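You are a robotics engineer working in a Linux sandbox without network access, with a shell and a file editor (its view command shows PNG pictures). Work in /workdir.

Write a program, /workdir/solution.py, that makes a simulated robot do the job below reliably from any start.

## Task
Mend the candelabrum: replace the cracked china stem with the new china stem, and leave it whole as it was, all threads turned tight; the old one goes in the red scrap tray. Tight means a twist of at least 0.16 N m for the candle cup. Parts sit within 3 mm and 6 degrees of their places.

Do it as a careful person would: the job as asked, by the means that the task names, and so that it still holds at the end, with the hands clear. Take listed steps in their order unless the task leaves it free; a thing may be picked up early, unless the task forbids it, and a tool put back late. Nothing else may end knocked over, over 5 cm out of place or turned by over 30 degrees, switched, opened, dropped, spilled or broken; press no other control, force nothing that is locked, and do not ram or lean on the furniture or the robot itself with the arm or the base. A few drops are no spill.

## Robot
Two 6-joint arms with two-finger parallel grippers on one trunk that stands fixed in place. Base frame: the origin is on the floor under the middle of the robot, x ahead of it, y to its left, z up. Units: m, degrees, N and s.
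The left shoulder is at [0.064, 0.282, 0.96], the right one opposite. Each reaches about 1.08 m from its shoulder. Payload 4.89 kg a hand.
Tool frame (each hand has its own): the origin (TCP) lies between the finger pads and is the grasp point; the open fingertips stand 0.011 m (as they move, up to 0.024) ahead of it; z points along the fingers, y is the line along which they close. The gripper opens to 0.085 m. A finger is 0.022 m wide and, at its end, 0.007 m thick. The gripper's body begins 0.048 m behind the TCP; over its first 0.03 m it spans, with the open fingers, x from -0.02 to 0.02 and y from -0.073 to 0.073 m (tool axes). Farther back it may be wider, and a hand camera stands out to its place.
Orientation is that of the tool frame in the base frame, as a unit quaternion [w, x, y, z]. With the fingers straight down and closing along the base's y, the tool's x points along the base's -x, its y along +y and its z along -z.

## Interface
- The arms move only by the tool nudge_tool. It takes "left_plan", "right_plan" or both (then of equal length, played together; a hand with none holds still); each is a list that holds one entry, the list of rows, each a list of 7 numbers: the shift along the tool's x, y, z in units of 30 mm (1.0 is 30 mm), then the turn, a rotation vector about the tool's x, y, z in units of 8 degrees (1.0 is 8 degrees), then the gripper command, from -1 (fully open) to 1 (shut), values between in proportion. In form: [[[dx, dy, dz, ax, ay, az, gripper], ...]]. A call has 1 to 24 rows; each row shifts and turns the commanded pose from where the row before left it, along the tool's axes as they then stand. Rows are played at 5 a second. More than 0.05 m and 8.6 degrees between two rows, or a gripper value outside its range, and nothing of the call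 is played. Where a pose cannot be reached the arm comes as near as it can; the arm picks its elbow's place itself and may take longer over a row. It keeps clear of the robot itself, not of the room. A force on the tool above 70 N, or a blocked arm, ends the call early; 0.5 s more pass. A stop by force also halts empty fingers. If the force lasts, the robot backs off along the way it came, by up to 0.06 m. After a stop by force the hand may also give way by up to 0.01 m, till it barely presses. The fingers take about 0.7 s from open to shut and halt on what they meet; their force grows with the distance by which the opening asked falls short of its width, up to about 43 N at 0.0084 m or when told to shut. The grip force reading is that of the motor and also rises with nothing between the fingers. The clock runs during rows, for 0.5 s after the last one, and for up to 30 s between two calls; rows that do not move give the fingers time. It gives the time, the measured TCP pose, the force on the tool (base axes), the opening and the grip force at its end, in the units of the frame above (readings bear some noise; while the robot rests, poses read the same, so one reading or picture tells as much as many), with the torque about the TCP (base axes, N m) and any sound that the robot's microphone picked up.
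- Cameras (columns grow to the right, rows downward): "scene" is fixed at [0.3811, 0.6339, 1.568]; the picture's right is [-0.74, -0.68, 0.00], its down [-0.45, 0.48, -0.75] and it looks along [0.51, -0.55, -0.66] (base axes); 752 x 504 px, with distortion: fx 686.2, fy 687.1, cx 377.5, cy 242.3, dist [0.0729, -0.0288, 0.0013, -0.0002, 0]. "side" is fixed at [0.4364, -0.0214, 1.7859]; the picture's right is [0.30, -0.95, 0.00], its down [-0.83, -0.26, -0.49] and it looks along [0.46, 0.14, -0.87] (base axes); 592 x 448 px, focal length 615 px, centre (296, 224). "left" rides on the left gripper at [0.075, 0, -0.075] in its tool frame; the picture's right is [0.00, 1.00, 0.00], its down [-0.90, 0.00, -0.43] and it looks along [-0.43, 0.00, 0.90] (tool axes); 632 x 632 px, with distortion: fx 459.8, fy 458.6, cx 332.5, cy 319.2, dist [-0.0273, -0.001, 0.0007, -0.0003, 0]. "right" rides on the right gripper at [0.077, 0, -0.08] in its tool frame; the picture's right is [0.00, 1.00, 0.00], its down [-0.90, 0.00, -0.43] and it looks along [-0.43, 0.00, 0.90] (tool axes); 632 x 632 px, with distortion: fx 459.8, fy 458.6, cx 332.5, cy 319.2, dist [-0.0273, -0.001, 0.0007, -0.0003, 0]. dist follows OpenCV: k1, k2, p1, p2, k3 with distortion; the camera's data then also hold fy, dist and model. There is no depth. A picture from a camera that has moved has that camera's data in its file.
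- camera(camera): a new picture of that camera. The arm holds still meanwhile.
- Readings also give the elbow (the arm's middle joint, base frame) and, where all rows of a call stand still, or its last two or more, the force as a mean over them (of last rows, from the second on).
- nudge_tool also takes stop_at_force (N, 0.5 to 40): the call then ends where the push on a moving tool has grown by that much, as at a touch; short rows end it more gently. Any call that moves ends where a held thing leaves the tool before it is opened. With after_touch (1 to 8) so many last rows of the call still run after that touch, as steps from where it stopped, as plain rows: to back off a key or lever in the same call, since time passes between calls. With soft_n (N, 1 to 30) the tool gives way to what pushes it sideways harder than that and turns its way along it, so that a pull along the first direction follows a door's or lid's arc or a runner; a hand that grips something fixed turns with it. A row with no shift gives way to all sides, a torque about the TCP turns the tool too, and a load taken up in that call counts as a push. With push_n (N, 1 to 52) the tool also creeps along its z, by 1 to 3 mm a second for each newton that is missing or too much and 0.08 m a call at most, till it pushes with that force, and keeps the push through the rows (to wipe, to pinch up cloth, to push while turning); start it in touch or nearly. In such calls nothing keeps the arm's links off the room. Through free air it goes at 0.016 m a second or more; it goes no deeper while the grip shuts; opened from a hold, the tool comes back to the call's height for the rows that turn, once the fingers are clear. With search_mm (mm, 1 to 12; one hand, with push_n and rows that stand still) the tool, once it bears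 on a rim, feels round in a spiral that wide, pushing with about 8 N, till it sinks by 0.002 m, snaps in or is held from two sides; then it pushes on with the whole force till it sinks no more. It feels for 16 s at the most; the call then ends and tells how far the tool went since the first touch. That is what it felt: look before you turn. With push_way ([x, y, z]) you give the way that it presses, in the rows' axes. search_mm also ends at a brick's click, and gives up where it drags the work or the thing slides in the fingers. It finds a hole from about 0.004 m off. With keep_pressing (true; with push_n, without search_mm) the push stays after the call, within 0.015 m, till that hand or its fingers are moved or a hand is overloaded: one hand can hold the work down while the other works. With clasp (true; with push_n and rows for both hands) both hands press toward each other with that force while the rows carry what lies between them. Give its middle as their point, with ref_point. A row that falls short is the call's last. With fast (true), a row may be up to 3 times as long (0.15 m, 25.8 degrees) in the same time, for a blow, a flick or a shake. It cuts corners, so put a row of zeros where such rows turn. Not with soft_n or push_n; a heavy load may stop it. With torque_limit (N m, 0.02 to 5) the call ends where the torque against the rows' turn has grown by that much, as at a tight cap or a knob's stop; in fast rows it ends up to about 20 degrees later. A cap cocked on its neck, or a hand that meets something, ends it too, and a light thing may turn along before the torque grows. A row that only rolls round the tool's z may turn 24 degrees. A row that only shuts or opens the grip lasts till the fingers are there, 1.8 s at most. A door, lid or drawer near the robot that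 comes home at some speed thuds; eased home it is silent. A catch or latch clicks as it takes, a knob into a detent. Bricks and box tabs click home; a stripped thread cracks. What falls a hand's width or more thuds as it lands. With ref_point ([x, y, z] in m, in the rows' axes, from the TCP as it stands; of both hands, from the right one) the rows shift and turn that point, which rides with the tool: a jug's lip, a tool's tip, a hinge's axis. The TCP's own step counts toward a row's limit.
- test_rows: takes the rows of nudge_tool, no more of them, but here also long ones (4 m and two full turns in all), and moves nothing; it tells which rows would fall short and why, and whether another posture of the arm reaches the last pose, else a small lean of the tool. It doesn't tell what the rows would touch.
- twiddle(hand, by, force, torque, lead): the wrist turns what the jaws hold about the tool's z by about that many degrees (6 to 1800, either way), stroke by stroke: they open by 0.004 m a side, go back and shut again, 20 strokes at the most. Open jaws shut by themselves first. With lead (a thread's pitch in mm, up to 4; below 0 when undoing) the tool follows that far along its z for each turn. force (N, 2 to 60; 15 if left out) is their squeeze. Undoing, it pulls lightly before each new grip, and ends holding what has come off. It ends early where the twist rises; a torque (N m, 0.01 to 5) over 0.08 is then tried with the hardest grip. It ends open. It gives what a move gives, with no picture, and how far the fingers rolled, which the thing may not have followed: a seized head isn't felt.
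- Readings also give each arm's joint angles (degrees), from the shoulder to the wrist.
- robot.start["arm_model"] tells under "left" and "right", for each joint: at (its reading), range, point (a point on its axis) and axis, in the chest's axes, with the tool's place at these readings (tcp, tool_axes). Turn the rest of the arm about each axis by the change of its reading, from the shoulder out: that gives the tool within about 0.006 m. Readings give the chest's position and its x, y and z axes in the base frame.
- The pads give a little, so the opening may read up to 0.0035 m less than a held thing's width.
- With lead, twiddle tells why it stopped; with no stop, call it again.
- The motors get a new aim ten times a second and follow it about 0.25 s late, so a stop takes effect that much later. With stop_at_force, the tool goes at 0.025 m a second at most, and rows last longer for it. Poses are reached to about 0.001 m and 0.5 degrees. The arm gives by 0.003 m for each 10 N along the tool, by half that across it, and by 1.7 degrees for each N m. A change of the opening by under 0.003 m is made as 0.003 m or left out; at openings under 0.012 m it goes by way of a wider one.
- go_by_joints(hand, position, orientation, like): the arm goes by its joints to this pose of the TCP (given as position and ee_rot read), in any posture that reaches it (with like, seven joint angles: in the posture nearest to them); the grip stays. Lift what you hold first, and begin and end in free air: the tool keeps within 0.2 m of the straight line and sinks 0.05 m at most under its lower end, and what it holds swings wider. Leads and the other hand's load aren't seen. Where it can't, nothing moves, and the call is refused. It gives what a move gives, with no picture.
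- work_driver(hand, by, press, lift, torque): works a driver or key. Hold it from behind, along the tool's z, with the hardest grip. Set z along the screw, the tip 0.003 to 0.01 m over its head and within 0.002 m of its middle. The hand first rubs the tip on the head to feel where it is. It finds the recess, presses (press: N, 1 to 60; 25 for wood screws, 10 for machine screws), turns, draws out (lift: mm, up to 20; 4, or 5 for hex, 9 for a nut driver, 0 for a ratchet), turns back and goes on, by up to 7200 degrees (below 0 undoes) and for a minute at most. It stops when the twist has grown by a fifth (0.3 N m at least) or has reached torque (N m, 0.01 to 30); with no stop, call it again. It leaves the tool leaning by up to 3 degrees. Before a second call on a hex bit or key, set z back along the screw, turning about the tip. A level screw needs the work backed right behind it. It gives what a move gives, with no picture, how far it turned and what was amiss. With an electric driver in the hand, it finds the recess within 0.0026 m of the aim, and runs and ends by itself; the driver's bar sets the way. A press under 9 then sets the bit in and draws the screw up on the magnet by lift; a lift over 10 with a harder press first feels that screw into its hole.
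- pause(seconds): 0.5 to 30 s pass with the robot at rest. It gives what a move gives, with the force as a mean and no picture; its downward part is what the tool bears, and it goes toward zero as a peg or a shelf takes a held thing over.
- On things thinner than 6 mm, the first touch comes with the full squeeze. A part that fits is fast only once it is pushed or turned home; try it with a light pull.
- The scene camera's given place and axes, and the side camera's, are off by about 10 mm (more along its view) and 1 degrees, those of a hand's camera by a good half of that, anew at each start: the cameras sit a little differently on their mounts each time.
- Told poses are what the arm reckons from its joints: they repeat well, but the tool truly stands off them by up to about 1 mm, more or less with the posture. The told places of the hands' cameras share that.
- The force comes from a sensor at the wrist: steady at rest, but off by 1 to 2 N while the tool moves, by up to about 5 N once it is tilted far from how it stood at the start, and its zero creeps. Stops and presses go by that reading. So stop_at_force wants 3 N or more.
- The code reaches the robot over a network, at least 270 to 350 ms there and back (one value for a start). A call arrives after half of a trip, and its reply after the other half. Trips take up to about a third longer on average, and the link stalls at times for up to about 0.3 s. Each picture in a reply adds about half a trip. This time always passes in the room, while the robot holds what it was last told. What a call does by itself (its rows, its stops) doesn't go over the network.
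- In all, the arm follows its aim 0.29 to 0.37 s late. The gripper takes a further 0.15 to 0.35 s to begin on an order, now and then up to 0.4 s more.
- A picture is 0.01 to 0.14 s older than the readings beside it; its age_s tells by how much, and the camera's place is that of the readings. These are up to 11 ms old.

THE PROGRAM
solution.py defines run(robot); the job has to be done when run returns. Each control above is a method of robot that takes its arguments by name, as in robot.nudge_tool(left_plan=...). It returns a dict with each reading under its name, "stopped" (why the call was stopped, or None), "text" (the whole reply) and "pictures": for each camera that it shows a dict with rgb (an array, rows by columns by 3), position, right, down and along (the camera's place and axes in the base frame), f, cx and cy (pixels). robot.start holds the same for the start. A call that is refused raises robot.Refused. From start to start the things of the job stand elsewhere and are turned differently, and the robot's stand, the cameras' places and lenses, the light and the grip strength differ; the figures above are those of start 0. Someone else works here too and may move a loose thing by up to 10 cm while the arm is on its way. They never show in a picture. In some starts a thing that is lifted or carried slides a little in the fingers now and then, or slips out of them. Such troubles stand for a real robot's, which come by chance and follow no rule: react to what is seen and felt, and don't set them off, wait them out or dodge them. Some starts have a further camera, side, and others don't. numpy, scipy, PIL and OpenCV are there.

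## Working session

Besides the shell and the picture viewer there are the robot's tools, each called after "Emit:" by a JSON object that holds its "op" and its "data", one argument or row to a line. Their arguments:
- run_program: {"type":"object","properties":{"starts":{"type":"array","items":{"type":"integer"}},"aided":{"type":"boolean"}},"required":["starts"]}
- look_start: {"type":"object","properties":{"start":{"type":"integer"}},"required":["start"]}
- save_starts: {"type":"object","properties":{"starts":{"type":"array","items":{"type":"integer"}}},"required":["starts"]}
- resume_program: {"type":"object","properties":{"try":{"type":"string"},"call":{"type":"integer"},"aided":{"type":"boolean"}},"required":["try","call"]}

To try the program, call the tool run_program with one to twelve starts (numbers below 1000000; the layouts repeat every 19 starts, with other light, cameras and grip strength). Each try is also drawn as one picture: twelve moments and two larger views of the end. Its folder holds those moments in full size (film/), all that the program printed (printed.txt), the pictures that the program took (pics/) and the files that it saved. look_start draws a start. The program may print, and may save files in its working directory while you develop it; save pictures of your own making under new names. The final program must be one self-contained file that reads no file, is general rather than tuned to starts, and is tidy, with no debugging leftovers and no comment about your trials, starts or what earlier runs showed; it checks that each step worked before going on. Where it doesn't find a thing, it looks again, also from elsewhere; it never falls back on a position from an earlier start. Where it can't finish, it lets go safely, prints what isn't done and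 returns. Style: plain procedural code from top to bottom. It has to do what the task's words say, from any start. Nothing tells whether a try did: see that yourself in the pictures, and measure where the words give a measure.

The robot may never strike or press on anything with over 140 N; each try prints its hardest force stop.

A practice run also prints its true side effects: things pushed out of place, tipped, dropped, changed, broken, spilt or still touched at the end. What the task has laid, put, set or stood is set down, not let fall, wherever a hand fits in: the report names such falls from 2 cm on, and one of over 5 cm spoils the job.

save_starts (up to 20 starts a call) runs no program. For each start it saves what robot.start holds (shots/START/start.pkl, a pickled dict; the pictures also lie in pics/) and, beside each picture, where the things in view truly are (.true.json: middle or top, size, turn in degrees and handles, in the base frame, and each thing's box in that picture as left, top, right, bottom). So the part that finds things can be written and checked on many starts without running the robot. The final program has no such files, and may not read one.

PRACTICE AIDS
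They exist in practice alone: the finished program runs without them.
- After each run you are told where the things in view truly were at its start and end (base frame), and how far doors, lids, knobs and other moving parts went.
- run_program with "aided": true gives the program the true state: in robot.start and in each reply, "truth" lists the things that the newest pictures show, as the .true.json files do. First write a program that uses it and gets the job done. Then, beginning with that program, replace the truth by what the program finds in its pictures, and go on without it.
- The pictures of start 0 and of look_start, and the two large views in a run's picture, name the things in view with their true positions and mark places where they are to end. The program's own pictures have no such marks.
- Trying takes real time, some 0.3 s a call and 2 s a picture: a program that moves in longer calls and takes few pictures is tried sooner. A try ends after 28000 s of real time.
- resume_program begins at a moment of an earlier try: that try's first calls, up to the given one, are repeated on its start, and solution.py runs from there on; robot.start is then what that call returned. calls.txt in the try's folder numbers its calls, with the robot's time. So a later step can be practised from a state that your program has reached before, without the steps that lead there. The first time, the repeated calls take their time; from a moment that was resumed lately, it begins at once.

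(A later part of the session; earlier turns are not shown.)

```bash
cd /workdir && cat src/c_arm.py src/d_find.py
```

```text
# ---------------------------------------------------------------- room for the arm

def arm_links(pose):
    """Elbow, forearm end and the two wrist joints of the left arm at this hand pose; None if out of reach."""
    wrist = pose[0] - 0.242 * pose[1][:, 2]
    out = wrist - SHOULDER
    bearing = np.arctan2(out[1], out[0]) + np.arcsin(0.134 / max(np.hypot(out[0], out[1]), 0.2))
    side = np.array([-np.sin(bearing), np.cos(bearing), 0])
    inner = wrist - 0.1 * unit(np.cross(pose[1][:, 2], side))
    end = inner + 0.127 * side
    span = np.linalg.norm(end - SHOULDER)
    if not 0.25 < span < 0.813 or abs(heading(pose[1]) - np.degrees(bearing)) > 168:
        return None
    along = (span ** 2 + 0.425 ** 2 - 0.392 ** 2) / (2 * span)
    way = unit(end - SHOULDER)
    return SHOULDER + along * way + np.sqrt(0.425 ** 2 - along ** 2) * np.cross(way, side), end, inner, wrist


def finger_corners(pose, width):
    local = [(x, y * (width / 2 + 0.005), fingertip(width)) for x in (-0.011, 0.011) for y in (-1, 1)]
    return np.array(local) @ pose[1].T + pose[0]


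def room(pose, width, obstacles):
    """The gap that arm and hand keep from the obstacles, the table and what stands behind the board."""
    links = arm_links(pose)
    if links is None:
        return -1.0
    half, tip = width / 2, fingertip(width)
    fingers = [(0, y * (half + out), tip - back, radius) for y in (-1, 1)
               for out, back, radius in ((0.003, 0.009, 0.011), (0.004, 0.025, 0.012), (0.012, 0.045, 0.018))]
    body = [(0, y, -0.065, 0.024) for y in (-0.045, -0.02, 0.02, 0.045)] + [(0.078, 0, -0.085, 0.028)]
    balls = [(*(pose[0] + pose[1] @ ball[:3]), ball[3]) for ball in fingers + body]
    chain = (*links, backed(pose, 0.11)[0])
    for a, b, radius in zip(chain, chain[1:], (0.056, 0.056, 0.052, 0.045)):
        balls += [(*point, radius) for point in np.linspace(a, b, int(np.linalg.norm(b - a) / 0.025) + 2)]
    centres, radii = np.array(balls)[:, :3], np.array(balls)[:, 3]
    board = state['board']
    over_table = (centres[:, 0] + radii > board[0, 0] - 0.06) & (np.arange(len(balls)) >= len(fingers))
    behind = board[1, 0] + 0.02 + 0.4 * (centres[:, 2] - FELT) - centres[:, 0] - radii
    return min((obstacles.query(centres)[0] - radii).min(), (centres[:, 2] - radii - FELT)[over_table].min(initial=1),
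               behind[centres[:, 2] - radii < FELT + 0.3].min(initial=1))


def roomiest(choices, measure, enough=0.012):
    """The first choice that leaves room enough, else the one that leaves most; None if all would touch."""
    best, most = None, 0.0
    for choice in choices:
        gap = measure(choice)
        if gap >= enough:
            return choice
        if gap > most:
            best, most = choice, gap
    return best


def yaws_toward(point):
    """Headings of the hand, those first that point from the shoulder to this place."""
    straight = np.degrees(np.arctan2(point[1] - SHOULDER[1], point[0] - SHOULDER[0]))
    return straight + np.array(sorted(range(-180, 180, 10), key=abs))


# ---------------------------------------------------------------- motion

def hand(side='left'):
    w, x, y, z = state['reply'][side + '_ee_rot']
    return np.array(state['reply'][side + '_position']), Rotation.from_quat([x, y, z, w]).as_matrix()


def row(shift=(0, 0, 0), degrees=(0, 0, 0)):
    return [*(np.array(shift) / 0.03).tolist(), *(np.array(degrees) / 8).tolist(), 1 - 2 * state['opening'] / 0.085]


def rows_between(a, b, step):
    """Rows along a straight line; the heading changes without winding the wrist past its stop."""
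    yaw, swing = heading(a[1]), heading(b[1]) - heading(a[1])
    lean = turn('z', -yaw) @ a[1]
    bend = Rotation.from_matrix(lean.T @ turn('z', -yaw - swing) @ b[1]).as_rotvec()
    count = int(max(np.linalg.norm(b[0] - a[0]) / step, (abs(swing) + np.degrees(np.linalg.norm(bend))) / 8)) + 1
    poses = [(a[0] + s * (b[0] - a[0]), turn('z', yaw + s * swing) @ lean @ Rotation.from_rotvec(s * bend).as_matrix())
             for s in np.linspace(0, 1, count + 1)]
    steps = [compose(invert(p), q) for p, q in zip(poses, poses[1:])]
    return [row(shift, np.degrees(Rotation.from_matrix(rotation).as_rotvec())) for shift, rotation in steps]


def play(rows, side='left', **options):
    """Play rows; tells whether they were stopped."""
    for i in range(0, len(rows), 24):
        reply = state['reply'] = state['robot'].nudge_tool(**{side + '_plan': [rows[i:i + 24]]}, **options)
        if state['held'] and reply['left_width'] < 0.008:
            raise Slipped
        if reply['stopped']:
            return True
    return False


def move(*poses, step=0.04, **options):
    path = (hand(), *poses)
    rows = [r for a, b in zip(path, path[1:]) for r in rows_between(a, b, step)]
    return play(rows + [row()] * 2, **options)


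def settle(pose, step=0.02):
    """Move, and take out what is left of the error."""
    for _ in range(3):
        move(pose, step=step)
        shift, rotation = compose(invert(pose), hand())
        if np.linalg.norm(shift) < 0.0004 and Rotation.from_matrix(rotation).magnitude() < np.radians(0.3):
            return


def set_fingers(opening):
    state['opening'] = float(min(opening, 0.085))
    play([row()])


def roll(degrees, each=22.5, **options):
    count = max(int(np.ceil(abs(degrees) / each)), 1)
    return play([row(degrees=(0, 0, degrees / count))] * count, **options)


def held_at(pose):
    return {state['held']: compose(pose, state['in hand'])} if state['held'] else {}


def aloft(pose):
    """The pose, raised till fingers and part pass over everything on the board, as far as the arm reaches."""
    lowest = min(finger_corners(pose, state['opening'])[:, 2].min(),
                 skin_of(held_at(pose))[:-1, 2].min(initial=pose[0][2] - 0.015))
    rise = max(skin_of(state['things'])[:, 2].max(), FELT + ROD_TIP) + 0.014 - lowest
    while rise > 0 and arm_links(shifted(pose, rise * UP)) is None:
        rise -= 0.003
    return shifted(pose, max(rise, 0) * UP)


def travel(goal):
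    """Up, across and down."""
    if move(aloft(hand()), aloft(goal), goal, step=0.025 if state['held'] else 0.04):
        move(shifted(hand(), 0.02 * UP))
        return False
    return True


def lower(goal):
    """Feel down to where the held part should come to rest; gives how far above that it stopped."""
    if not move(shifted(goal, 0.006 * UP), step=0.005, stop_at_force=6):
        move(shifted(goal, -0.005 * UP), step=0.001, stop_at_force=4)
    return hand()[0][2] - goal[0][2]


# ---------------------------------------------------------------- finding things

def look():
    raw = state['robot'].camera(camera='left')['pictures']['left']
    return mounted(develop(raw, state['told mount'], state['reply']['left_width']))


def mounted(picture):
    picture['eye'], picture['axes'] = compose(picture['tool'], state['mount'])
    return picture


def look_from(target, distance, yaw, pitch):
    """A picture with target a little above its middle, clear of the fingers; from nearer if need be."""
    rotation = attitude(yaw, pitch)
    place, axes = state['mount']
    for away in np.arange(distance, 0.15, -0.02):
        pose = target - away * rotation @ unit(axes @ [0, -0.12, 1]) - rotation @ place, rotation
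        if arm_links(pose) is not None:
            travel(aloft(pose))
            return [look()]
    return []


def top_view(picture, height):
    """Blueness, redness and brightness of a level plane on the map's grid; NaN where it is not seen."""
    points = np.dstack([MAP_X, MAP_Y, np.full(MAP_X.shape, height)])
    rgb = cv2.remap(cv2.GaussianBlur(picture['rgb'], (0, 0), 1), project(picture, points).astype(np.float32), None,
                    cv2.INTER_LINEAR)
    r, g, b = np.where(in_view(picture, points), np.log(rgb.transpose(2, 0, 1) + 10.0), np.nan)
    return b - r, r - 2 * g + b, g


def largest(mask):
    _, labels, stats, _ = cv2.connectedComponentsWithStats(mask.astype(np.uint8))
    return labels == 1 + stats[1:, cv2.CC_STAT_AREA].argmax() if len(stats) > 1 else mask


def map_points(mask, height):
    return np.c_[MAP_X[mask], MAP_Y[mask], np.full(mask.sum(), height)]


def on_board(points, margin):
    low, high = state['board']
    return ((points[..., :2] > low + margin) & (points[..., :2] < high - margin)).all(-1)


def map_board(pictures):
    """Find the board's corners, and for each spot on it the share of the views in which it is covered."""
    blue, red, bright = np.stack([top_view(p, FELT + 0.004) for p in pictures], 1)
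    bluest = np.nan_to_num(blue, nan=-9).max(0)
    felt = largest(bluest > 0.08)
    if felt.sum() < 15000:
        return False
    shade = np.median(bluest[felt])
    corners = np.percentile(map_points(largest(bluest > 0.5 * shade), 0)[:, :2], [0.1, 99.9], axis=0)
    bare = (blue > 0.3 * shade) & (bright < np.nanmedian(bright[:, felt]) + 0.5) | (red > RED)
    seen = np.isfinite(blue).sum(0)
    state['board'] = corners
    state['covered'] = (1 - bare.sum(0) / np.maximum(seen, 1)) * on_board(np.dstack([MAP_X, MAP_Y]), 0.004) * (seen > 0)
    return True


def find_tray(pictures):
    """The tray's outline: what shows red both at the height of its floor and at that of its rim."""
    red = np.zeros(MAP_X.shape, bool)
    for picture in pictures:
        red |= (top_view(picture, FELT + 0.003)[1] > RED) & (top_view(picture, FELT + 0.024)[1] > RED)
    red &= on_board(np.dstack([MAP_X, MAP_Y]), -0.1)
    red = largest(cv2.morphologyEx(red.astype(np.uint8), cv2.MORPH_OPEN, np.ones((3, 3), np.uint8)) > 0)
    if red.sum() < 1500:
        return False
    box = cv2.minAreaRect((1000 * map_points(red, 0)[:, :2]).astype(np.float32))
    if not (110 < min(box[1]) < 145 and 135 < max(box[1]) < 175):
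        return False
    state['tray'], state['tray rim'] = cv2.boxPoints(box), map_points(red, FELT + 0.026)
    return True


def tray_middle():
    return np.r_[state['tray'].mean(0) / 1000, FELT + 0.004]


def tray_below(picture):
    """Whether the tray's floor shows all round the part that is held over it."""
    floor = tray_middle() + square(0.04, 0.004)
    seen = in_view(picture, floor)
    for shape, pose in shapes_of(held_at(picture['tool'])):
        seen &= ~behind_shape(floor, picture['eye'], shape, pose)
    column, line = project(picture, floor[seen]).round().astype(int).T
    r, g, b = np.log(picture['rgb'][line, column].T + 10.0)
    return (r - 2 * g + b > 0.6 * RED).sum() > 0.8 * max(seen.sum(), 20)


def depth_in_tray(point):
    return cv2.pointPolygonTest(state['tray'], (1000 * float(point[0]), 1000 * float(point[1])), True) / 1000


def apart_from(*names):
    return {name: pose for name, pose in state['things'].items() if name not in names}


def on_rod(name, height=None):
    return state['things']['foot'][0] + (SEAT[name] if height is None else height) * UP


def refit(names, pictures, reach):
    """Look for these things, as one, near where they were last seen; tells whether they are there."""
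    things = {name: state['things'][name] for name in names}
    others = {**apart_from(*names), **held_at(pictures[0]['tool'])}
    rotation = things[names[0]][1]
    spin = 3 * ('arm piece' in names)
    if names[0] in state['stack']:
        slack = (3, 3, 0.2, 0, 0, spin)
    elif rotation[2, 2] > 0.99 and names != ['arm piece']:
        slack = (3, 3, 0.3, 0, 0, 0)
    else:
        slack = (3, 3, 1, 3, 3, 3)
    if reach > 0.02:
        tiles = [moved(things, np.zeros(3), shift) for shift in square(reach, 0.03)]
        things = max((sweep(pictures, t, others, square(0.016, 0.002)) for t in tiles), key=lambda t: t[0])[1]
    things = sweep(pictures, things, others, square(min(reach, 0.012), 0.001))[1]
    score, things = refine(pictures, things, others, slack)
    if score >= GOOD_MATCH:
        state['things'].update(things)
    return score >= GOOD_MATCH


def is_there(name, pictures, reach=0.012):
    """Look for a part near where it was last seen, on the rod or off it."""
    if name not in state['things']:
        return False
    if name not in state['stack']:
        return refit([name], pictures, reach)
    return refit(state['stack'], pictures, reach) and refit([name], pictures, 0.001)


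def lying(name, spot, tilt, yaw):
    """The pose of a part that rests, so tilted and turned, with its middle over this spot."""
    rotation = turn('z', yaw) @ turn('x', tilt)
    skin = skin_of({name: (np.zeros(3), rotation)})[:-1]
    middle = (skin.min(0) + skin.max(0)) / 2
    return spot - np.array([middle[0], middle[1], skin[:, 2].min()]), rotation


def find_loose(name, pictures):
    """Search for a part wherever the felt is covered by something unknown, and on the rod."""
    state['things'].pop(name, None)
    others = dict(state['things'])
    spots = map_points(cv2.erode((state['covered'] > 0.55).astype(np.uint8), np.ones((3, 3), np.uint8)) > 0, FELT)
    spots = spots[cKDTree(skin_of(others)[:, :2]).query(spots[:, :2])[0] > 0.008]
    spots = np.unique(np.round(spots[:, :2] / 0.02), axis=0) * 0.02
    spots = [np.array([x, y, FELT + 0.004 * (depth_in_tray((x, y)) > 0)]) for x, y in spots]
    best = 0, None
    if SEAT[name] > SEAT[state['stack'][-1]]:
        guess = {name: (on_rod(name), turn('z', state['arms yaw']))}
        guess = sweep(pictures, guess, others, np.arange(0, ROD_TIP - SEAT[name], 0.001)[:, None] * UP)[1]
        best = refine(pictures, guess, others, (0.5, 0.5, 1, 2, 2, 3))
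    for tilts in ((0,), TILTS[name]):
        if best[0] > 0.65:
            break
        poses = [lying(name, np.zeros(3), tilt, yaw) for tilt in tilts
                 for yaw in (range(0, 360, 12) if tilt % 180 else range(0, 180, 4) if name == 'arm piece' else [0])]
        rough = []
        for spot in spots:
            nearest = sorted(pictures, key=lambda p: (not in_view(p, spot), np.linalg.norm(p['eye'] - spot)))[:2]
            rough += [sweep(nearest, {name: shifted(pose, spot)}, {}, square(0.012, 0.002)) for pose in poses]
        for _, guess in sorted(rough, key=lambda t: -t[0])[:8]:
            guess = sweep(pictures, guess, others, square(0.004, 0.001))[1]
            guess = refine(pictures, guess, others, (3, 3, 2, 5, 5, 5))[1]
            best = max(best, refine(pictures, guess, others, (3, 3, 2, 5, 5, 5)), key=lambda t: t[0])
    if best[0] < GOOD_MATCH:
        return False
    position, rotation = best[1][name]
    if rotation[2, 2] > 0.995 and name != 'arm piece':
        rotation = np.eye(3)
    state['things'][name] = position, rotation
    if np.hypot(*(position - on_rod(name))[:2]) < 0.004:
        state['stack'].append(name)
    return True


def rough_foot():
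    """The middle of the largest round patch that is neither felt nor tray."""
    disc = cv2.getStructuringElement(cv2.MORPH_ELLIPSE, (59, 59)).astype(np.float32)
    fill = cv2.filter2D(state['covered'].astype(np.float32), -1, disc)
    return map_points(fill == fill.max(), FELT)[0]


def find_candelabrum(pictures):
    """Find the foot with what is on its rod, and which way the arms point."""
    things, foot = state['things'], rough_foot()
    round_parts = [name for name in state['stack'] if name != 'arm piece']
    old = things.get('foot', (foot,))[0]
    for name in state['stack']:
        things[name] = shifted(things.get(name, (foot + SEAT[name] * UP, np.eye(3))), foot - old)
    if not refit(round_parts, pictures, 0.03):
        return False
    if 'arm piece' not in state['stack']:
        return True
    yaws = heading(things['arm piece'][1]) + np.arange(-90, 90, 2)
    tries = [sweep(pictures, {'arm piece': (on_rod('arm piece'), turn('z', yaw))}, {}, np.zeros((1, 3))) for yaw in yaws]
    things.update(max(tries, key=lambda t: t[0])[1])
    return refit(['arm piece'], pictures, 0.002)


def first_survey():
    """See the board, then the candelabrum from all round, and learn from that how the camera sits."""
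    for height, pitch in ((1.17, 10), (1.2, 25)):
        pictures = []
        for y in (0.5, 0.2, -0.08):
            move((np.array([0.62, y, height]), attitude(0, pitch)))
            pictures.append(look())
        if map_board(pictures):
            break
    else:
        raise Stuck('the felt board was not found')
    middle = rough_foot() + 0.1 * UP
    views = (0.34, 45, 10), (0.3, 0, 35), (0.31, 0, 3), (0.34, -60, 5)
    around = [picture for view in views for picture in look_from(middle, *view)]
    state['mount'], count = calibrate(pictures + around)
    if count < 100:
        raise Stuck('the pictures show too little to tell how the camera sits')
    pictures = [mounted(p) for p in pictures + around]
    if map_board(pictures) and find_candelabrum(around):
        # What is left of the camera's offset shows as the candelabrum seeming to stand elsewhere in each view.
        stack = {name: state['things'][name] for name in state['stack']}
        seen = [refine([p], stack, {}, (3, 3, 3, 0, 0, 0))[1]['foot'][0] - FELT * UP for p in around]
        terms = [np.c_[-p['tool'][1], np.eye(3)[:, :2]] for p in around]
        offset = np.linalg.lstsq(np.concatenate(terms), np.concatenate(seen), rcond=None)[0][:3]
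        state['mount'] = shifted(state['mount'], offset)
    return [mounted(p) for p in pictures]


def survey_pictures(attempt):
    """Views of the whole board, from other places at each attempt."""
    middle = state['board'].mean(0)
    pictures = []
    for k, along in enumerate((0.32, 0.16, 0.0, -0.16, -0.32)):
        yaw = 25 * (-1) ** (k + attempt) - 20 * (along < 0)
        pictures += look_from(np.array([middle[0], middle[1] + along, FELT]), 0.4, yaw, 8 + 9 * (attempt % 3))
    return pictures


def take_stock(wanted, pictures=None):
    """Find everything anew; the wanted part, the candelabrum and the tray have to turn up."""
    missing = 'felt board'
    for attempt in range(3):
        if attempt or not pictures:
            set_fingers(0.085)
            pictures = survey_pictures(attempt)
        if not map_board(pictures):
            continue
        if wanted in state['stack'] and wanted in state['things']:
            state['stack'].remove(wanted)
            del state['things'][wanted]
        if not find_tray(pictures) or not find_candelabrum(pictures):
            missing = 'tray or the candelabrum'
            continue
        lost = [name for name in state['things'] if name not in state['stack'] and not is_there(name, pictures)]
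        for name in lost:
            del state['things'][name]
        for name in sorted({wanted, *lost} - set(state['things'])):
            find_loose(name, pictures)
        if wanted in state['things']:
            return
        missing = wanted
    raise Stuck(f'the {missing} was not found')


def see_held(picture):
    """Find how the part lies between the pads, where it may have slid or swung; tells whether it was seen."""
    tcp, axes = picture['tool']
    guess = held_at(picture['tool'])
    slack = (2, 0.5, 2, 1, 3, 1)
    best = refine([picture], guess, {}, slack, axes)
    swung = [moved(guess, tcp, np.zeros(3), np.radians(a) * axes[:, 1]) for a in range(-60, 61, 5)]
    rough = [sweep([picture], s, {}, square(0.024, 0.0015, axes.T[[0, 2]])) for s in swung]
    for _, other in sorted(rough, key=lambda t: -t[0])[:4]:
        score, other = refine([picture], refine([picture], other, {}, slack, axes)[1], {}, slack, axes)
        if score > best[0] + 0.04:
            best = score, other
    if best[0] < 0.45:
        return False
    state['in hand'] = compose(invert(picture['tool']), best[1][state['held']])
    return True
```

```bash
cd /workdir && cat src/e_job.py src/z_dev.py
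```

```text
# ---------------------------------------------------------------- handling parts

def obstacles_for(*own):
    return cKDTree(skin_of(apart_from(*own)))


def grip_on(name, yaw, pitch):
    """The hand's pose for gripping a part where it rests, with the fingertips kept off the felt."""
    width, height, _ = GRIP[name]
    position, rotation = state['things'][name]
    if rotation[2, 2] > 0.9:
        rotation = Rotation.from_rotvec(np.cross(UP, rotation[:, 2])).as_matrix() @ attitude(yaw, pitch)
    else:
        axis = rotation[:, 2]
        side = unit(np.cross(UP, axis))
        rotation = np.c_[np.cross(side, axis), side, axis] @ attitude(0, pitch) @ turn('z', yaw)
    pose = position + height * state['things'][name][1][:, 2], rotation
    return backed(pose, max(FELT + 0.0015 - finger_corners(pose, width)[:, 2].min(), 0) / -rotation[2, 2])


def approach_to(name):
    return 0.13 if name in state['stack'] and GRIP[name][2] else 0.065


def choose_grip(name):
    """Heading and pitch of a grip on a part for which there is room."""
    position, rotation = state['things'][name]
    pitch = GRIP[name][2]
    if rotation[2, 2] < -0.5:
        raise Stuck(f'the {name} lies upside down')
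    if rotation[2, 2] < 0.9:
        choices = [(flip, p) for p in (45, 55, 65) for flip in (0, 180)]
    elif name == 'arm piece' or name in state['stack'] and 'arm piece' in state['stack']:
        yaw = (heading(state['things']['arm piece'][1]) + 90) % 180 - 90
        choices = [(yaw, 0), (yaw - 180 * np.sign(yaw), 0)]
    elif pitch:
        choices = [(yaw, p) for p in (pitch, pitch - 8) for yaw in yaws_toward(position)]
    else:
        choices = [(yaw, 0) for yaw in sorted(range(-90, 91, 15), key=abs)]
    obstacles = obstacles_for(*state['stack']) if name in state['stack'] else obstacles_for(name)

    def gap(choice):
        pose = grip_on(name, *choice)
        return min(room(backed(pose, back), GRIP[name][0] + 0.02, obstacles) for back in (0, approach_to(name)))

    choice = roomiest(choices, gap)
    if choice is None:
        raise Stuck(f'there is no room to grip the {name}')
    return choice


def hold(name):
    """Note that the shut fingers hold this part, and how; tells whether they do."""
    if abs(state['reply']['left_width'] - GRIP[name][0]) > 0.008:
        return False
    picture = look()
    position, rotation = state['things'].pop(name)
    tcp, axes = picture['tool']
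    middle = position + GRIP[name][1] * rotation[:, 2]
    guess = {name: (position + axes[:, 1] * (axes[:, 1] @ (tcp - middle)), rotation)}
    guess = sweep([picture], guess, {}, square(0.002, 0.0005))[1]
    found = refine([picture], guess, {}, (2, 2, 0.5, 1, 1, 1))[1]
    state['held'], state['in hand'] = name, compose(invert(picture['tool']), found[name])
    state['as gripped'] = state['in hand']
    if name in state['stack']:
        state['stack'].remove(name)
    return True


def let_go(back):
    """Open the fingers on a part that rests, and draw them off it."""
    name = state['held']
    state['things'].update(held_at(hand()))
    state['held'] = None
    set_fingers(GRIP[name][0] + 0.02)
    move(backed(hand(), back), step=0.02)


def take(name):
    """Grip a part and lift it clear; tells whether that worked."""
    back, threaded = approach_to(name), name in state['stack']
    for _ in range(4):
        choice, before = choose_grip(name), state['things'][name]
        state['opening'] = GRIP[name][0] + 0.02
        if not travel(backed(grip_on(name, *choice), back)) or not is_there(name, [look()]):
            return False
        after = state['things'][name]
        if np.linalg.norm(after[0] - before[0]) < 0.003 and np.abs(after[1] - before[1]).max() < 0.07:
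            break
    if name == 'arm piece' and threaded and 'old stem' in state['stack']:
        state['arms yaw'] = heading(after[1])
    pose = grip_on(name, *choose_grip(name))
    settle(backed(pose, back - 0.02))
    if not move(pose, step=0.005, stop_at_force=8):
        settle(pose)
        set_fingers(0)
        if hold(name):
            if not threaded:
                move(shifted(hand(), 0.03 * UP), step=0.01)
            elif move(aloft(hand()), step=0.005, stop_at_force=10):
                lower(pose)
                let_go(back)
                state['stack'].append(name)
                return False
            see_held(look())
            return True
    set_fingers(GRIP[name][0] + 0.02)
    move(backed(hand(), back), step=0.02)
    return False


def hand_for(base, yaw):
    """The hand's pose, with this heading, at which the held part stands upright on base."""
    position, rotation = state['in hand']
    level = turn('z', yaw - heading(rotation.T)) @ rotation.T
    return base - level @ position, level


def choose_place(bases, yaws, obstacles, back):
    """The first of these places and headings that leaves room for the held part and the opening hand."""
    def gap(choice):
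        pose = hand_for(*choice)
        gaps = [room(backed(pose, b), GRIP[state['held']][0] + 0.02, obstacles) for b in (0, back)]
        return min(*gaps, obstacles.query(skin_of(held_at(pose))[:-1])[0].min())

    return roomiest(((base, yaw) for base in bases for yaw in yaws), gap)


def hover(base, yaw):
    """Bring the held part just over base and see how it lies in the fingers; gives the picture."""
    travel(shifted(hand_for(base, yaw), 0.035 * UP))
    picture = look()
    see_held(picture)
    return picture


def stand(base, yaw):
    """Stand the hovering part upright on base and let go; tells whether it came down there."""
    name = state['held']
    for _ in range(3):
        move(shifted(hand_for(base, yaw), 0.02 * UP), step=0.01)
        lower(hand_for(base, yaw))
        see_held(look())
        position, rotation = held_at(hand())[name]
        if angle(rotation[:, 2], UP) < 5 and position[2] < base[2] + 0.004:
            let_go(0.065)
            state['things'][name] = position * [1, 1, 0] + base[2] * UP, turn('z', heading(rotation))
            return True
        move(shifted(hand(), 0.02 * UP), step=0.01)
    return False


def put_aside():
    """Stand the held part on a free spot of the felt."""
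    name = state['held']
    bases = np.r_[state['board'].mean(0) + WAITING[name], FELT] + square(0.4, 0.015)
    bases = bases[on_board(bases, 0.045)]
    clutter = map_points(state['covered'] > 0.8, FELT + 0.012)
    obstacles = cKDTree(np.r_[skin_of(state['things']), state['tray rim'], clutter])
    bases = bases[obstacles.query(bases + 0.012 * UP)[0] > 0.035]
    aslant = angle(state['in hand'][1][:, 2], -UP) > 20
    for _ in range(3):
        yaws = yaws_toward(bases[0])[::5] if aslant else (0, -45, 45, -90, 90)
        choice = choose_place(bases, yaws, obstacles, 0.065)
        if choice is None:
            break
        hover(*choice)
        if stand(*choice):
            return
        bases = bases[np.linalg.norm(bases - choice[0], axis=1) > 0.05]
    raise Stuck(f'the {name} could not be set down')


def put_in_tray():
    """Stand the held part in the tray; if that has been moved, set the part aside and find the tray anew."""
    name, middle = state['held'], tray_middle()
    choice = choose_place(middle + square(0.015, 0.015), yaws_toward(middle), obstacles_for(), 0.065)
    if choice is None or not tray_below(hover(*choice)) or not stand(*choice):
        put_aside()
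        take_stock(name)


def in_tray(name):
    """Look whether a part is in the tray."""
    if name not in state['things'] or name in state['stack'] or depth_in_tray(state['things'][name][0]) < 0:
        return False
    set_fingers(0.085)
    pictures = look_from(tray_middle(), 0.42, yaws_toward(tray_middle())[0], 20)
    if not (pictures and find_tray(pictures) and is_there(name, pictures)):
        take_stock(name)
    return min(map(depth_in_tray, skin_of({name: state['things'][name]})[:-1:5])) > 0


def has_slid(name):
    """Whether the part lies too far askew in the fingers to go on the rod."""
    (position, rotation), (first, _) = state['in hand'], state['as gripped']
    askew = abs(angle(rotation[:, 2], -UP) - GRIP[name][2])
    if name == 'candle cup':
        return askew > 2 or np.hypot(position[0], position[1]) > 0.0015 or abs(position[2] - GRIP[name][1]) > 0.005
    return askew > 10 or np.linalg.norm(position - first) > 0.008 + np.radians(askew) * GRIP[name][1]


def rod_heading(name):
    """The hand's heading for putting the held part on the rod; None if there is no room."""
    if name == 'arm piece':
        yaw = (state['arms yaw'] + heading(state['in hand'][1].T) + 180) % 360 - 180
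        yaws = yaw, yaw - 180 * np.sign(yaw)
    elif name == 'drip pan':
        yaws = [(state['arms yaw'] + 90) % 180 - 90]
    else:
        yaws = yaws_toward(on_rod(name))[:15] if GRIP[name][2] else [135 if name == 'candle cup' else 0]
    choice = choose_place([on_rod(name)], yaws, obstacles_for(*state['stack']), 0.06)
    return None if choice is None else choice[1]


def put_on_rod():
    """Thread the held part on the rod and lower it to its seat; the cup stays held on the rod's tip."""
    name = state['held']
    for aside in ((0, 0), (0, 0), (1.5, 0), (-1.5, 0), (0, 1.5), (0, -1.5)):
        yaw = rod_heading(name)
        if has_slid(name) or yaw is None:
            return False
        travel(aloft(hand_for(on_rod(name, ROD_TIP + 0.015), yaw)))
        picture, before = look(), on_rod(name)
        if not see_held(picture) or not (refit(state['stack'], [picture], 0.006) or refit(state['stack'], [picture], 0.1)):
            return False
        if np.linalg.norm(on_rod(name) - before) > 0.005:
            continue
        if has_slid(name):
            return False
        yaw, aside = rod_heading(name), np.r_[aside, 0] / 1000
        settle(hand_for(on_rod(name, ROD_TIP + 0.004) + aside, yaw))
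        move(hand_for(on_rod(name, ROD_TIP - 0.009) + aside, yaw), step=0.001, stop_at_force=4)
        sunk = on_rod(name, ROD_TIP)[2] - held_at(hand())[name][0][2]
        if name == 'candle cup' and 0.0025 < sunk < 0.008:
            return True
        if name != 'candle cup' and sunk > 0.007 and lower(hand_for(on_rod(name), yaw)) < 0.003:
            state['stack'].append(name)
            let_go(approach_to(name))
            state['things'][name] = on_rod(name), turn('z', heading(state['things'][name][1]))
            return True
        move(aloft(hand()), step=0.005)
    return False


# ---------------------------------------------------------------- the cup's thread

def over_cup(height, yaw):
    return on_rod('candle cup', height + GRIP['candle cup'][1]), attitude(yaw)


def twist():
    play([row()] * 2)
    return state['reply']['left_torque'][2]


def unscrew_cup():
    """Turn the cup off the rod stroke by stroke; ends with it lifted clear, or tells that it is not."""
    name = 'candle cup'
    height = state['things'][name][0][2] - FELT
    state['opening'] = 0.05
    travel(aloft(over_cup(height, 0)))
    if not is_there(name, [look()]):
        return False
    settle(aloft(over_cup(height, 0)))
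    if move(over_cup(height, 0), step=0.005, stop_at_force=8):
        move(aloft(hand()))
        return False
    roll(135)
    for stroke in range(16):
        settle(over_cup(height, -135))
        set_fingers(0)
        if abs(state['reply']['left_width'] - GRIP[name][0]) > 0.005:
            break
        play([row((0, 0, -0.001))] + [row(degrees=(0, 0, -22.5))] * 12)
        height = min(height + 0.75 * THREAD_PITCH, ROD_TIP - 0.004)
        if height > ROD_TIP - 0.0045:
            play([row()] * 3)
            weight = state['reply']['left_mean force'][2]
            play([row((0, 0, -0.001))] * 2 + [row()] * 3)
            if weight - state['reply']['left_mean force'][2] < 2.5:
                state['things'][name] = backed(hand(), -GRIP[name][1])[0], np.eye(3)
                hold(name)
                move(aloft(hand()), step=0.004, stop_at_force=6)
                see_held(look())
                return True
            play([row((0, 0, 0.001))] * 2)
        set_fingers(0.045)
        roll(270)
    set_fingers(0.05)
    move(aloft(hand()))
    return False


def screw_cup():
    """Turn the cup, held on the rod's tip, down its thread and tight; tells whether it is."""
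    name = 'candle cup'
    height = held_at(hand())[name][0][2] - FELT
    play([row((0, 0, 0.001))])
    stopped = roll(270, torque_limit=0.12)
    state['stack'].append(name)
    state['things'][name], state['held'] = (on_rod(name, height), np.eye(3)), None
    for stroke in range(14):
        if stopped:
            break
        set_fingers(0.045)
        roll(-270)
        height = max(height - 0.75 * THREAD_PITCH, SEAT[name])
        settle(over_cup(height, 135))
        set_fingers(0)
        play([row((0, 0, 0.001))])
        stopped = roll(270, 22.5 if height > SEAT[name] + 0.0015 else 11.25, torque_limit=0.12)
    set_fingers(0.045)
    roll(heading(hand()[1]) - 60)
    picture = look()
    guess = sweep([picture], {name: (on_rod(name), np.eye(3))}, {}, np.arange(0, 0.01, 0.0003)[:, None] * UP)[1]
    state['things'].update(refine([picture], guess, {}, (0.3, 0.3, 2, 0, 0, 0))[1])
    twists = [0]
    if state['things'][name][0][2] < on_rod(name)[2] + 0.002:
        settle(over_cup(SEAT[name], 60))
        rest = twist()
        set_fingers(0)
        while len(twists) < 50 and min(twists[-2:]) < TIGHT and min(twists[-8:]) < 0.8 * TIGHT:
            play([row(degrees=(0, 0, 3))])
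            twists.append(twist() - rest)
    set_fingers(0.06)
    move(aloft(hand()), step=0.01)
    return min(twists[-2:]) >= 0.8 * TIGHT


# ---------------------------------------------------------------- the job

def try_to(step, name):
    """Repeat a step with a part till it has worked, finding the part anew after each failure."""
    for _ in range(7):
        try:
            if name not in state['things']:
                take_stock(name)
            if step(name):
                return
        except Slipped:
            print(f'The {name} slipped out of the fingers.')
            state['held'] = None
            set_fingers(0.085)
            move(backed(hand(), 0.05 if hand()[0][2] < FELT + ROD_TIP else 0), step=0.02)
    raise Stuck(f'the {name} could not be handled')


def fetch(name):
    """Get a part into the hand, or else find it anew."""
    screwed = name == 'candle cup' and name in state['stack']
    if unscrew_cup() if screwed else take(name):
        return True
    take_stock(name)
    return False


def set_aside(name):
    if name in state['stack']:
        if not fetch(name):
            return False
        put_aside()
        if not is_there(name, [look()]):
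            take_stock(name)
    return name not in state['stack']


def scrap(name):
    if fetch(name):
        put_in_tray()
    return in_tray(name)


def is_seated(name):
    position, rotation = state['things'][name]
    turned = abs((heading(rotation) - state['arms yaw'] + 90) % 180 - 90) if name == 'arm piece' else 0
    return name in state['stack'] and np.linalg.norm(position - on_rod(name)) < 0.002 and turned < 3


def fit_on(name):
    if name != 'candle cup' and is_seated(name):
        return True
    if not fetch(name):
        return False
    if not put_on_rod():
        put_aside()
        if not is_there(name, [look()]):
            take_stock(name)
        return False
    if name == 'candle cup':
        return screw_cup()
    if not is_there(name, [look()]):
        take_stock(name)
    return is_seated(name)


def hands_clear():
    """Set down whatever is held, open the fingers and leave the board."""
    try:
        if state['held']:
            put_aside()
    except (Stuck, Slipped):
        state['held'] = None
        lower(shifted(hand(), (FELT - hand()[0][2]) * UP))
    state['held'] = None
    set_fingers(0.085)
    travel((np.array([0.5, 0.35, 1.12]), attitude(0)))


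def run(robot):
    state.clear()
    state.update(robot=robot, reply=robot.start, opening=0.085, held=None, things={}, stack=['foot', 'old stem', *UPPER_PARTS])
    state['told mount'] = state['mount'] = compose(invert(hand()), told_camera(robot.start['pictures']['left']))
    steps = [(set_aside, name, f'the {name} is not taken off') for name in reversed(UPPER_PARTS)]
    steps.append((scrap, 'old stem', 'the cracked stem is not in the tray'))
    steps += [(fit_on, name, f'the {name} is not fitted') for name in ('new stem', *UPPER_PARTS)]
    try:
        play(rows_between(hand('right'), (np.array([0.4, -0.42, 1.2]), attitude(0)), 0.04), side='right')
        take_stock('new stem', first_survey())
        state['arms yaw'] = heading(state['things']['arm piece'][1])
        while steps:
            try_to(*steps[0][:2])
            steps.pop(0)
        print('The candelabrum is mended and the cracked stem is in the tray.')
    except (Stuck, robot.Refused) as reason:
        print(f'Stopped: {reason}. Not done: ' + '; '.join(step[2] for step in steps) + '.')
    hands_clear()


# ================================================================ development logging
import time as _time, pickle as _pickle, traceback as _tb, functools as _ft
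_LOG = open('log.txt', 'w'); _depth = [0]; _REC = []; _T = {}
_NM = {'marble foot':'foot','cracked china stem':'old stem','new china stem':'new stem','brass collar':'collar','brass arm piece':'arm piece','drip pan':'drip pan','candle cup':'candle cup'}
_HH = {'foot':0.09,'old stem':0.04,'new stem':0.04,'collar':0.008,'arm piece':0.028,'drip pan':0.007,'candle cup':0.0215}
np.set_printoptions(suppress=True, linewidth=250)
def _log(*a): print(' ' * _depth[0] + ' '.join(str(x) for x in a), file=_LOG, flush=True)
def _p(pose): return f"{(pose[0]*1e3).round(1)} yaw {heading(pose[1]):.1f} tilt {min(angle(pose[1][:,2],UP),999):.1f}"
def _f(x):
    if isinstance(x, tuple) and len(x) == 2 and getattr(x[1], 'shape', 0) == (3, 3): return _p(x)
    if isinstance(x, dict) and 'rgb' in x: return 'pic'
    if isinstance(x, (list, tuple)): return '[' + ','.join(_f(y) for y in x[:8]) + ']'
    if isinstance(x, np.ndarray) and x.size > 4: return 'arr'
    if isinstance(x, (float, np.ndarray)): return str(np.round(x, 4))
    return getattr(x, '__name__', str(x)[:40])
def _wrap(name, after=None, before=True):
    fn = globals()[name]
    @_ft.wraps(fn)
    def w(*a, **k):
        if before: _log('>', name, *map(_f, a))
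        _depth[0] += 1; t = _time.process_time()
        try: r = fn(*a, **k)
        finally: _depth[0] -= 1
        t = _time.process_time() - t
        _log('<', name, *([] if before else map(_f, a)), '=', _f(r), after(a, r) if after else '', f'cpu {t:.0f}' if t > 3 and not before else '')
        return r
    globals()[name] = w
def _err(n, pose):
    if n not in _T: return ''
    t = _T[n]; return f" true err {((pose[0]+pose[1][:,2]*_HH[n]-t['centre'])*1e3).round(1)} yaw {t['yaw']} tilt {t['tilt']}"
def _truth(r):
    t = r.get('truth'); t = t.get('things', t) if isinstance(t, dict) else t
    for x in t or []:
        if x['name'] in _NM: _T[_NM[x['name']]] = x
_last = {}
_refine = refine
def refine(*a, **k):
    r = _refine(*a, **k); _last['s'] = r[0]; return r
class _Robot:
    def __init__(s, r): s.r = r; s.start = r.start; s.Refused = r.Refused; s.n = 0
    def camera(s, **k):
        s.n += 1; r = s.r.camera(**k); _truth(r)
        _REC.append(dict(call=s.n, truth=dict(_T), state=_pickle.loads(_pickle.dumps({k: v for k, v in state.items() if k not in ('robot', 'covered', 'tray rim', 'reply')})), width=state['reply']['left_width']))
        _pickle.dump(_REC, open('rec.pkl', 'wb')); _log(f'[{s.n}] PICTURE'); return r
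    def nudge_tool(s, **k):
        s.n += 1; r = s.r.nudge_tool(**k); _truth(r)
        x = ' | '.join(l for l in r['text'].split('\n') if not l.startswith(('left_', 'right_', 'chest', 'time', 'left joints', 'right joints')))
        n = len(k.get('left_plan', k.get('right_plan'))[0]); w, a, b, c = r['left_ee_rot']; R = Rotation.from_quat([a, b, c, w]).as_matrix()
        _log(f"[{s.n}] t{r['time']} {n}r {(np.array(r['left_position'])*1e3).round(1)} y{heading(R):.1f} p{angle(R[:,2],-UP):.1f} F{r.get('left_mean force', r['left_force'])} Mz{r['left_torque'][2]} w{r['left_width']} {'!! ' + x[:150] if x.strip() else ''}")
        return r
for _n in ('try_to', 'take', 'put_aside', 'put_in_tray', 'put_on_rod', 'unscrew_cup', 'screw_cup', 'take_stock', 'stand', 'hands_clear', 'first_survey'): _wrap(_n)
_wrap('refit', lambda a, r: f"{_last['s']:.2f} " + _p(state['things'][a[0][0]]) + _err(a[0][0], state['things'][a[0][0]]), False)
_wrap('find_loose', lambda a, r: _p(state['things'][a[0]]) + _err(a[0], state['things'][a[0]]) + f" {match(a[1], {a[0]: state['things'][a[0]]}, apart_from(a[0])):.2f}" if r else '', False)
_wrap('see_held', lambda a, r: f"{match([a[0]], held_at(a[0]['tool']), {}):.2f} " + _p(state['in hand']) + _err(state['held'], held_at(a[0]['tool'])[state['held']]), False)
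_wrap('hold', lambda a, r: f"{_last['s']:.2f} " + _p(state['in hand']) if r else '', False)
for _n in ('choose_grip', 'choose_place', 'lower', 'has_slid', 'find_tray', 'tray_below', 'in_tray', 'map_board', 'calibrate', 'is_seated'): _wrap(_n, None, False)
_run = run
def run(robot):
    try: _run(_Robot(robot))
    except Exception:
        _log(_tb.format_exc()); print(_tb.format_exc()[-700:])
    print('sim time', state['reply']['time'])
```

```bash
cd /workdir && cat lg.sh && cat ed.py && tail -40 runs/013_start12/log.txt | cut -c1-220
```

```text
#!/bin/bash
# lg.sh dir : compact log
grep -v '^ \[ *-\?0\.' $1/log.txt | grep -v "PICTURE\|^ *\[[0-9]*\] t[^!]*$" | sed 's/\[pic\(,pic\)*\]//; s/ pic / /; s/  */ /g; s/\[foot,[a-z ,]*\]/[stack]/; s/stopped in row/row/; s/(left hand)//; s/; the commanded pose.*//' | cut -c1-${2:-170}
def sub(f,*pairs):
    s=open('/workdir/src/'+f).read()
    for a,b in zip(pairs[::2],pairs[1::2]):
        assert s.count(a)==1,(s.count(a),a)
        s=s.replace(a,b)
    open('/workdir/src/'+f,'w').write(s)
def between(f,a,b,new):
    s=open('/workdir/src/'+f).read(); i=s.index(a); j=s.index(b,i) if b else len(s)
    open('/workdir/src/'+f,'w').write(s[:i]+new+s[j:])
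 [ 0.778  0.012  0.769]
 [ 0.868  0.012  0.769]
 [ 0.763  0.012  0.769]
 [ 0.883  0.012  0.769]
 [ 0.748  0.012  0.769]
 [ 0.898  0.012  0.769]
 [ 0.853 -0.003  0.769]
 [ 0.868 -0.003  0.769]
 [ 0.763 -0.003  0.769]
 [ 0.883 -0.003  0.769]
 [ 0.748 -0.003  0.769]
 [ 0.898 -0.003  0.769]
 [ 0.868 -0.018  0.769]
 [ 0.883 -0.018  0.769]
 [ 0.748 -0.018  0.769]
 [ 0.898 -0.018  0.769]] [0,-45,45,-90,90] <scipy.spatial._ckdtree.cKDTree object a 0.065 = [[0.823 0.387 0.769],0]  
  [79] t188.2 24r [825.  386.3 885.4] y0.2 p0.5 F[0.8, 0.2, 0.3] Mz0.0 w0.0308 
  [80] t190.0 4r [825.1 385.3 837.9] y0.2 p0.6 F[0.86, 0.31, -0.13] Mz0.01 w0.0308 
  [81] PICTURE
  < see_held pic = True 0.83 [ 0.8  0.6 35. ] yaw 135.1 tilt 179.3 true err [0.3 0.3 0.3] yaw 34.0 tilt 0 
  > stand [0.823 0.387 0.769] 0
   [82] t192.7 4r [824.4 387.  823.7] y-0.3 p0.7 F[0.72, 0.07, 0.01] Mz0.0 w0.0308 
    [83] t194.7 5r [824.2 386.6 810.2] y0.1 p1.0 F[0.79, 0.1, -0.11] Mz0.02 w0.0308 
    [84] t197.7 14r [823.9 386.9 804.3] y0.1 p0.9 F[1.1, -0.1, 1.3] Mz0.02 w0.0308 !! stopped in row 10 (left hand): the force on the tool changed by as much as was asked; the commanded pose now lies on the row's line, a
   < lower [824.2 386.5 804. ] yaw 0.0 tilt 179.3 = 0.0003  
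   [85] PICTURE
   < see_held pic = True 0.83 [ 0.9  0.6 34.9] yaw 135.1 tilt 179.3 true err [-0.2  0.8 -0.4] yaw 34.0 tilt 0 
   [86] t200.2 1r [823.8 386.9 804.4] y0.1 p1.0 F[0.86, -0.09, 0.83] Mz0.02 w0.0512 
   [87] t202.4 6r [824.5 387.  868.6] y0.1 p0.8 F[0.64, -0.09, 0.15] Mz-0.01 w0.0512 
  < stand = True  
 < put_aside = None  
 [88] PICTURE
 < refit [candle cup] [pic] 0.012 = True 0.82 [822.5 387.8 769. ] yaw -135.0 tilt 0.0 true err [-0.5  0.8  0.5] yaw 34.0 tilt 0 
< try_to = None  
> try_to set_aside drip pan
 > take drip pan
> hands_clear
 [89] t204.9 1r [824.6 387.  868.5] y0.1 p0.8 F[0.66, -0.14, 0.0] Mz-0.02 w0.0853 
 [90] t208.9 15r [ 499.7  350.1 1119.7] y0.1 p0.2 F[0.16, 0.11, 0.43] Mz0.0 w0.0853 
< hands_clear = None  
```

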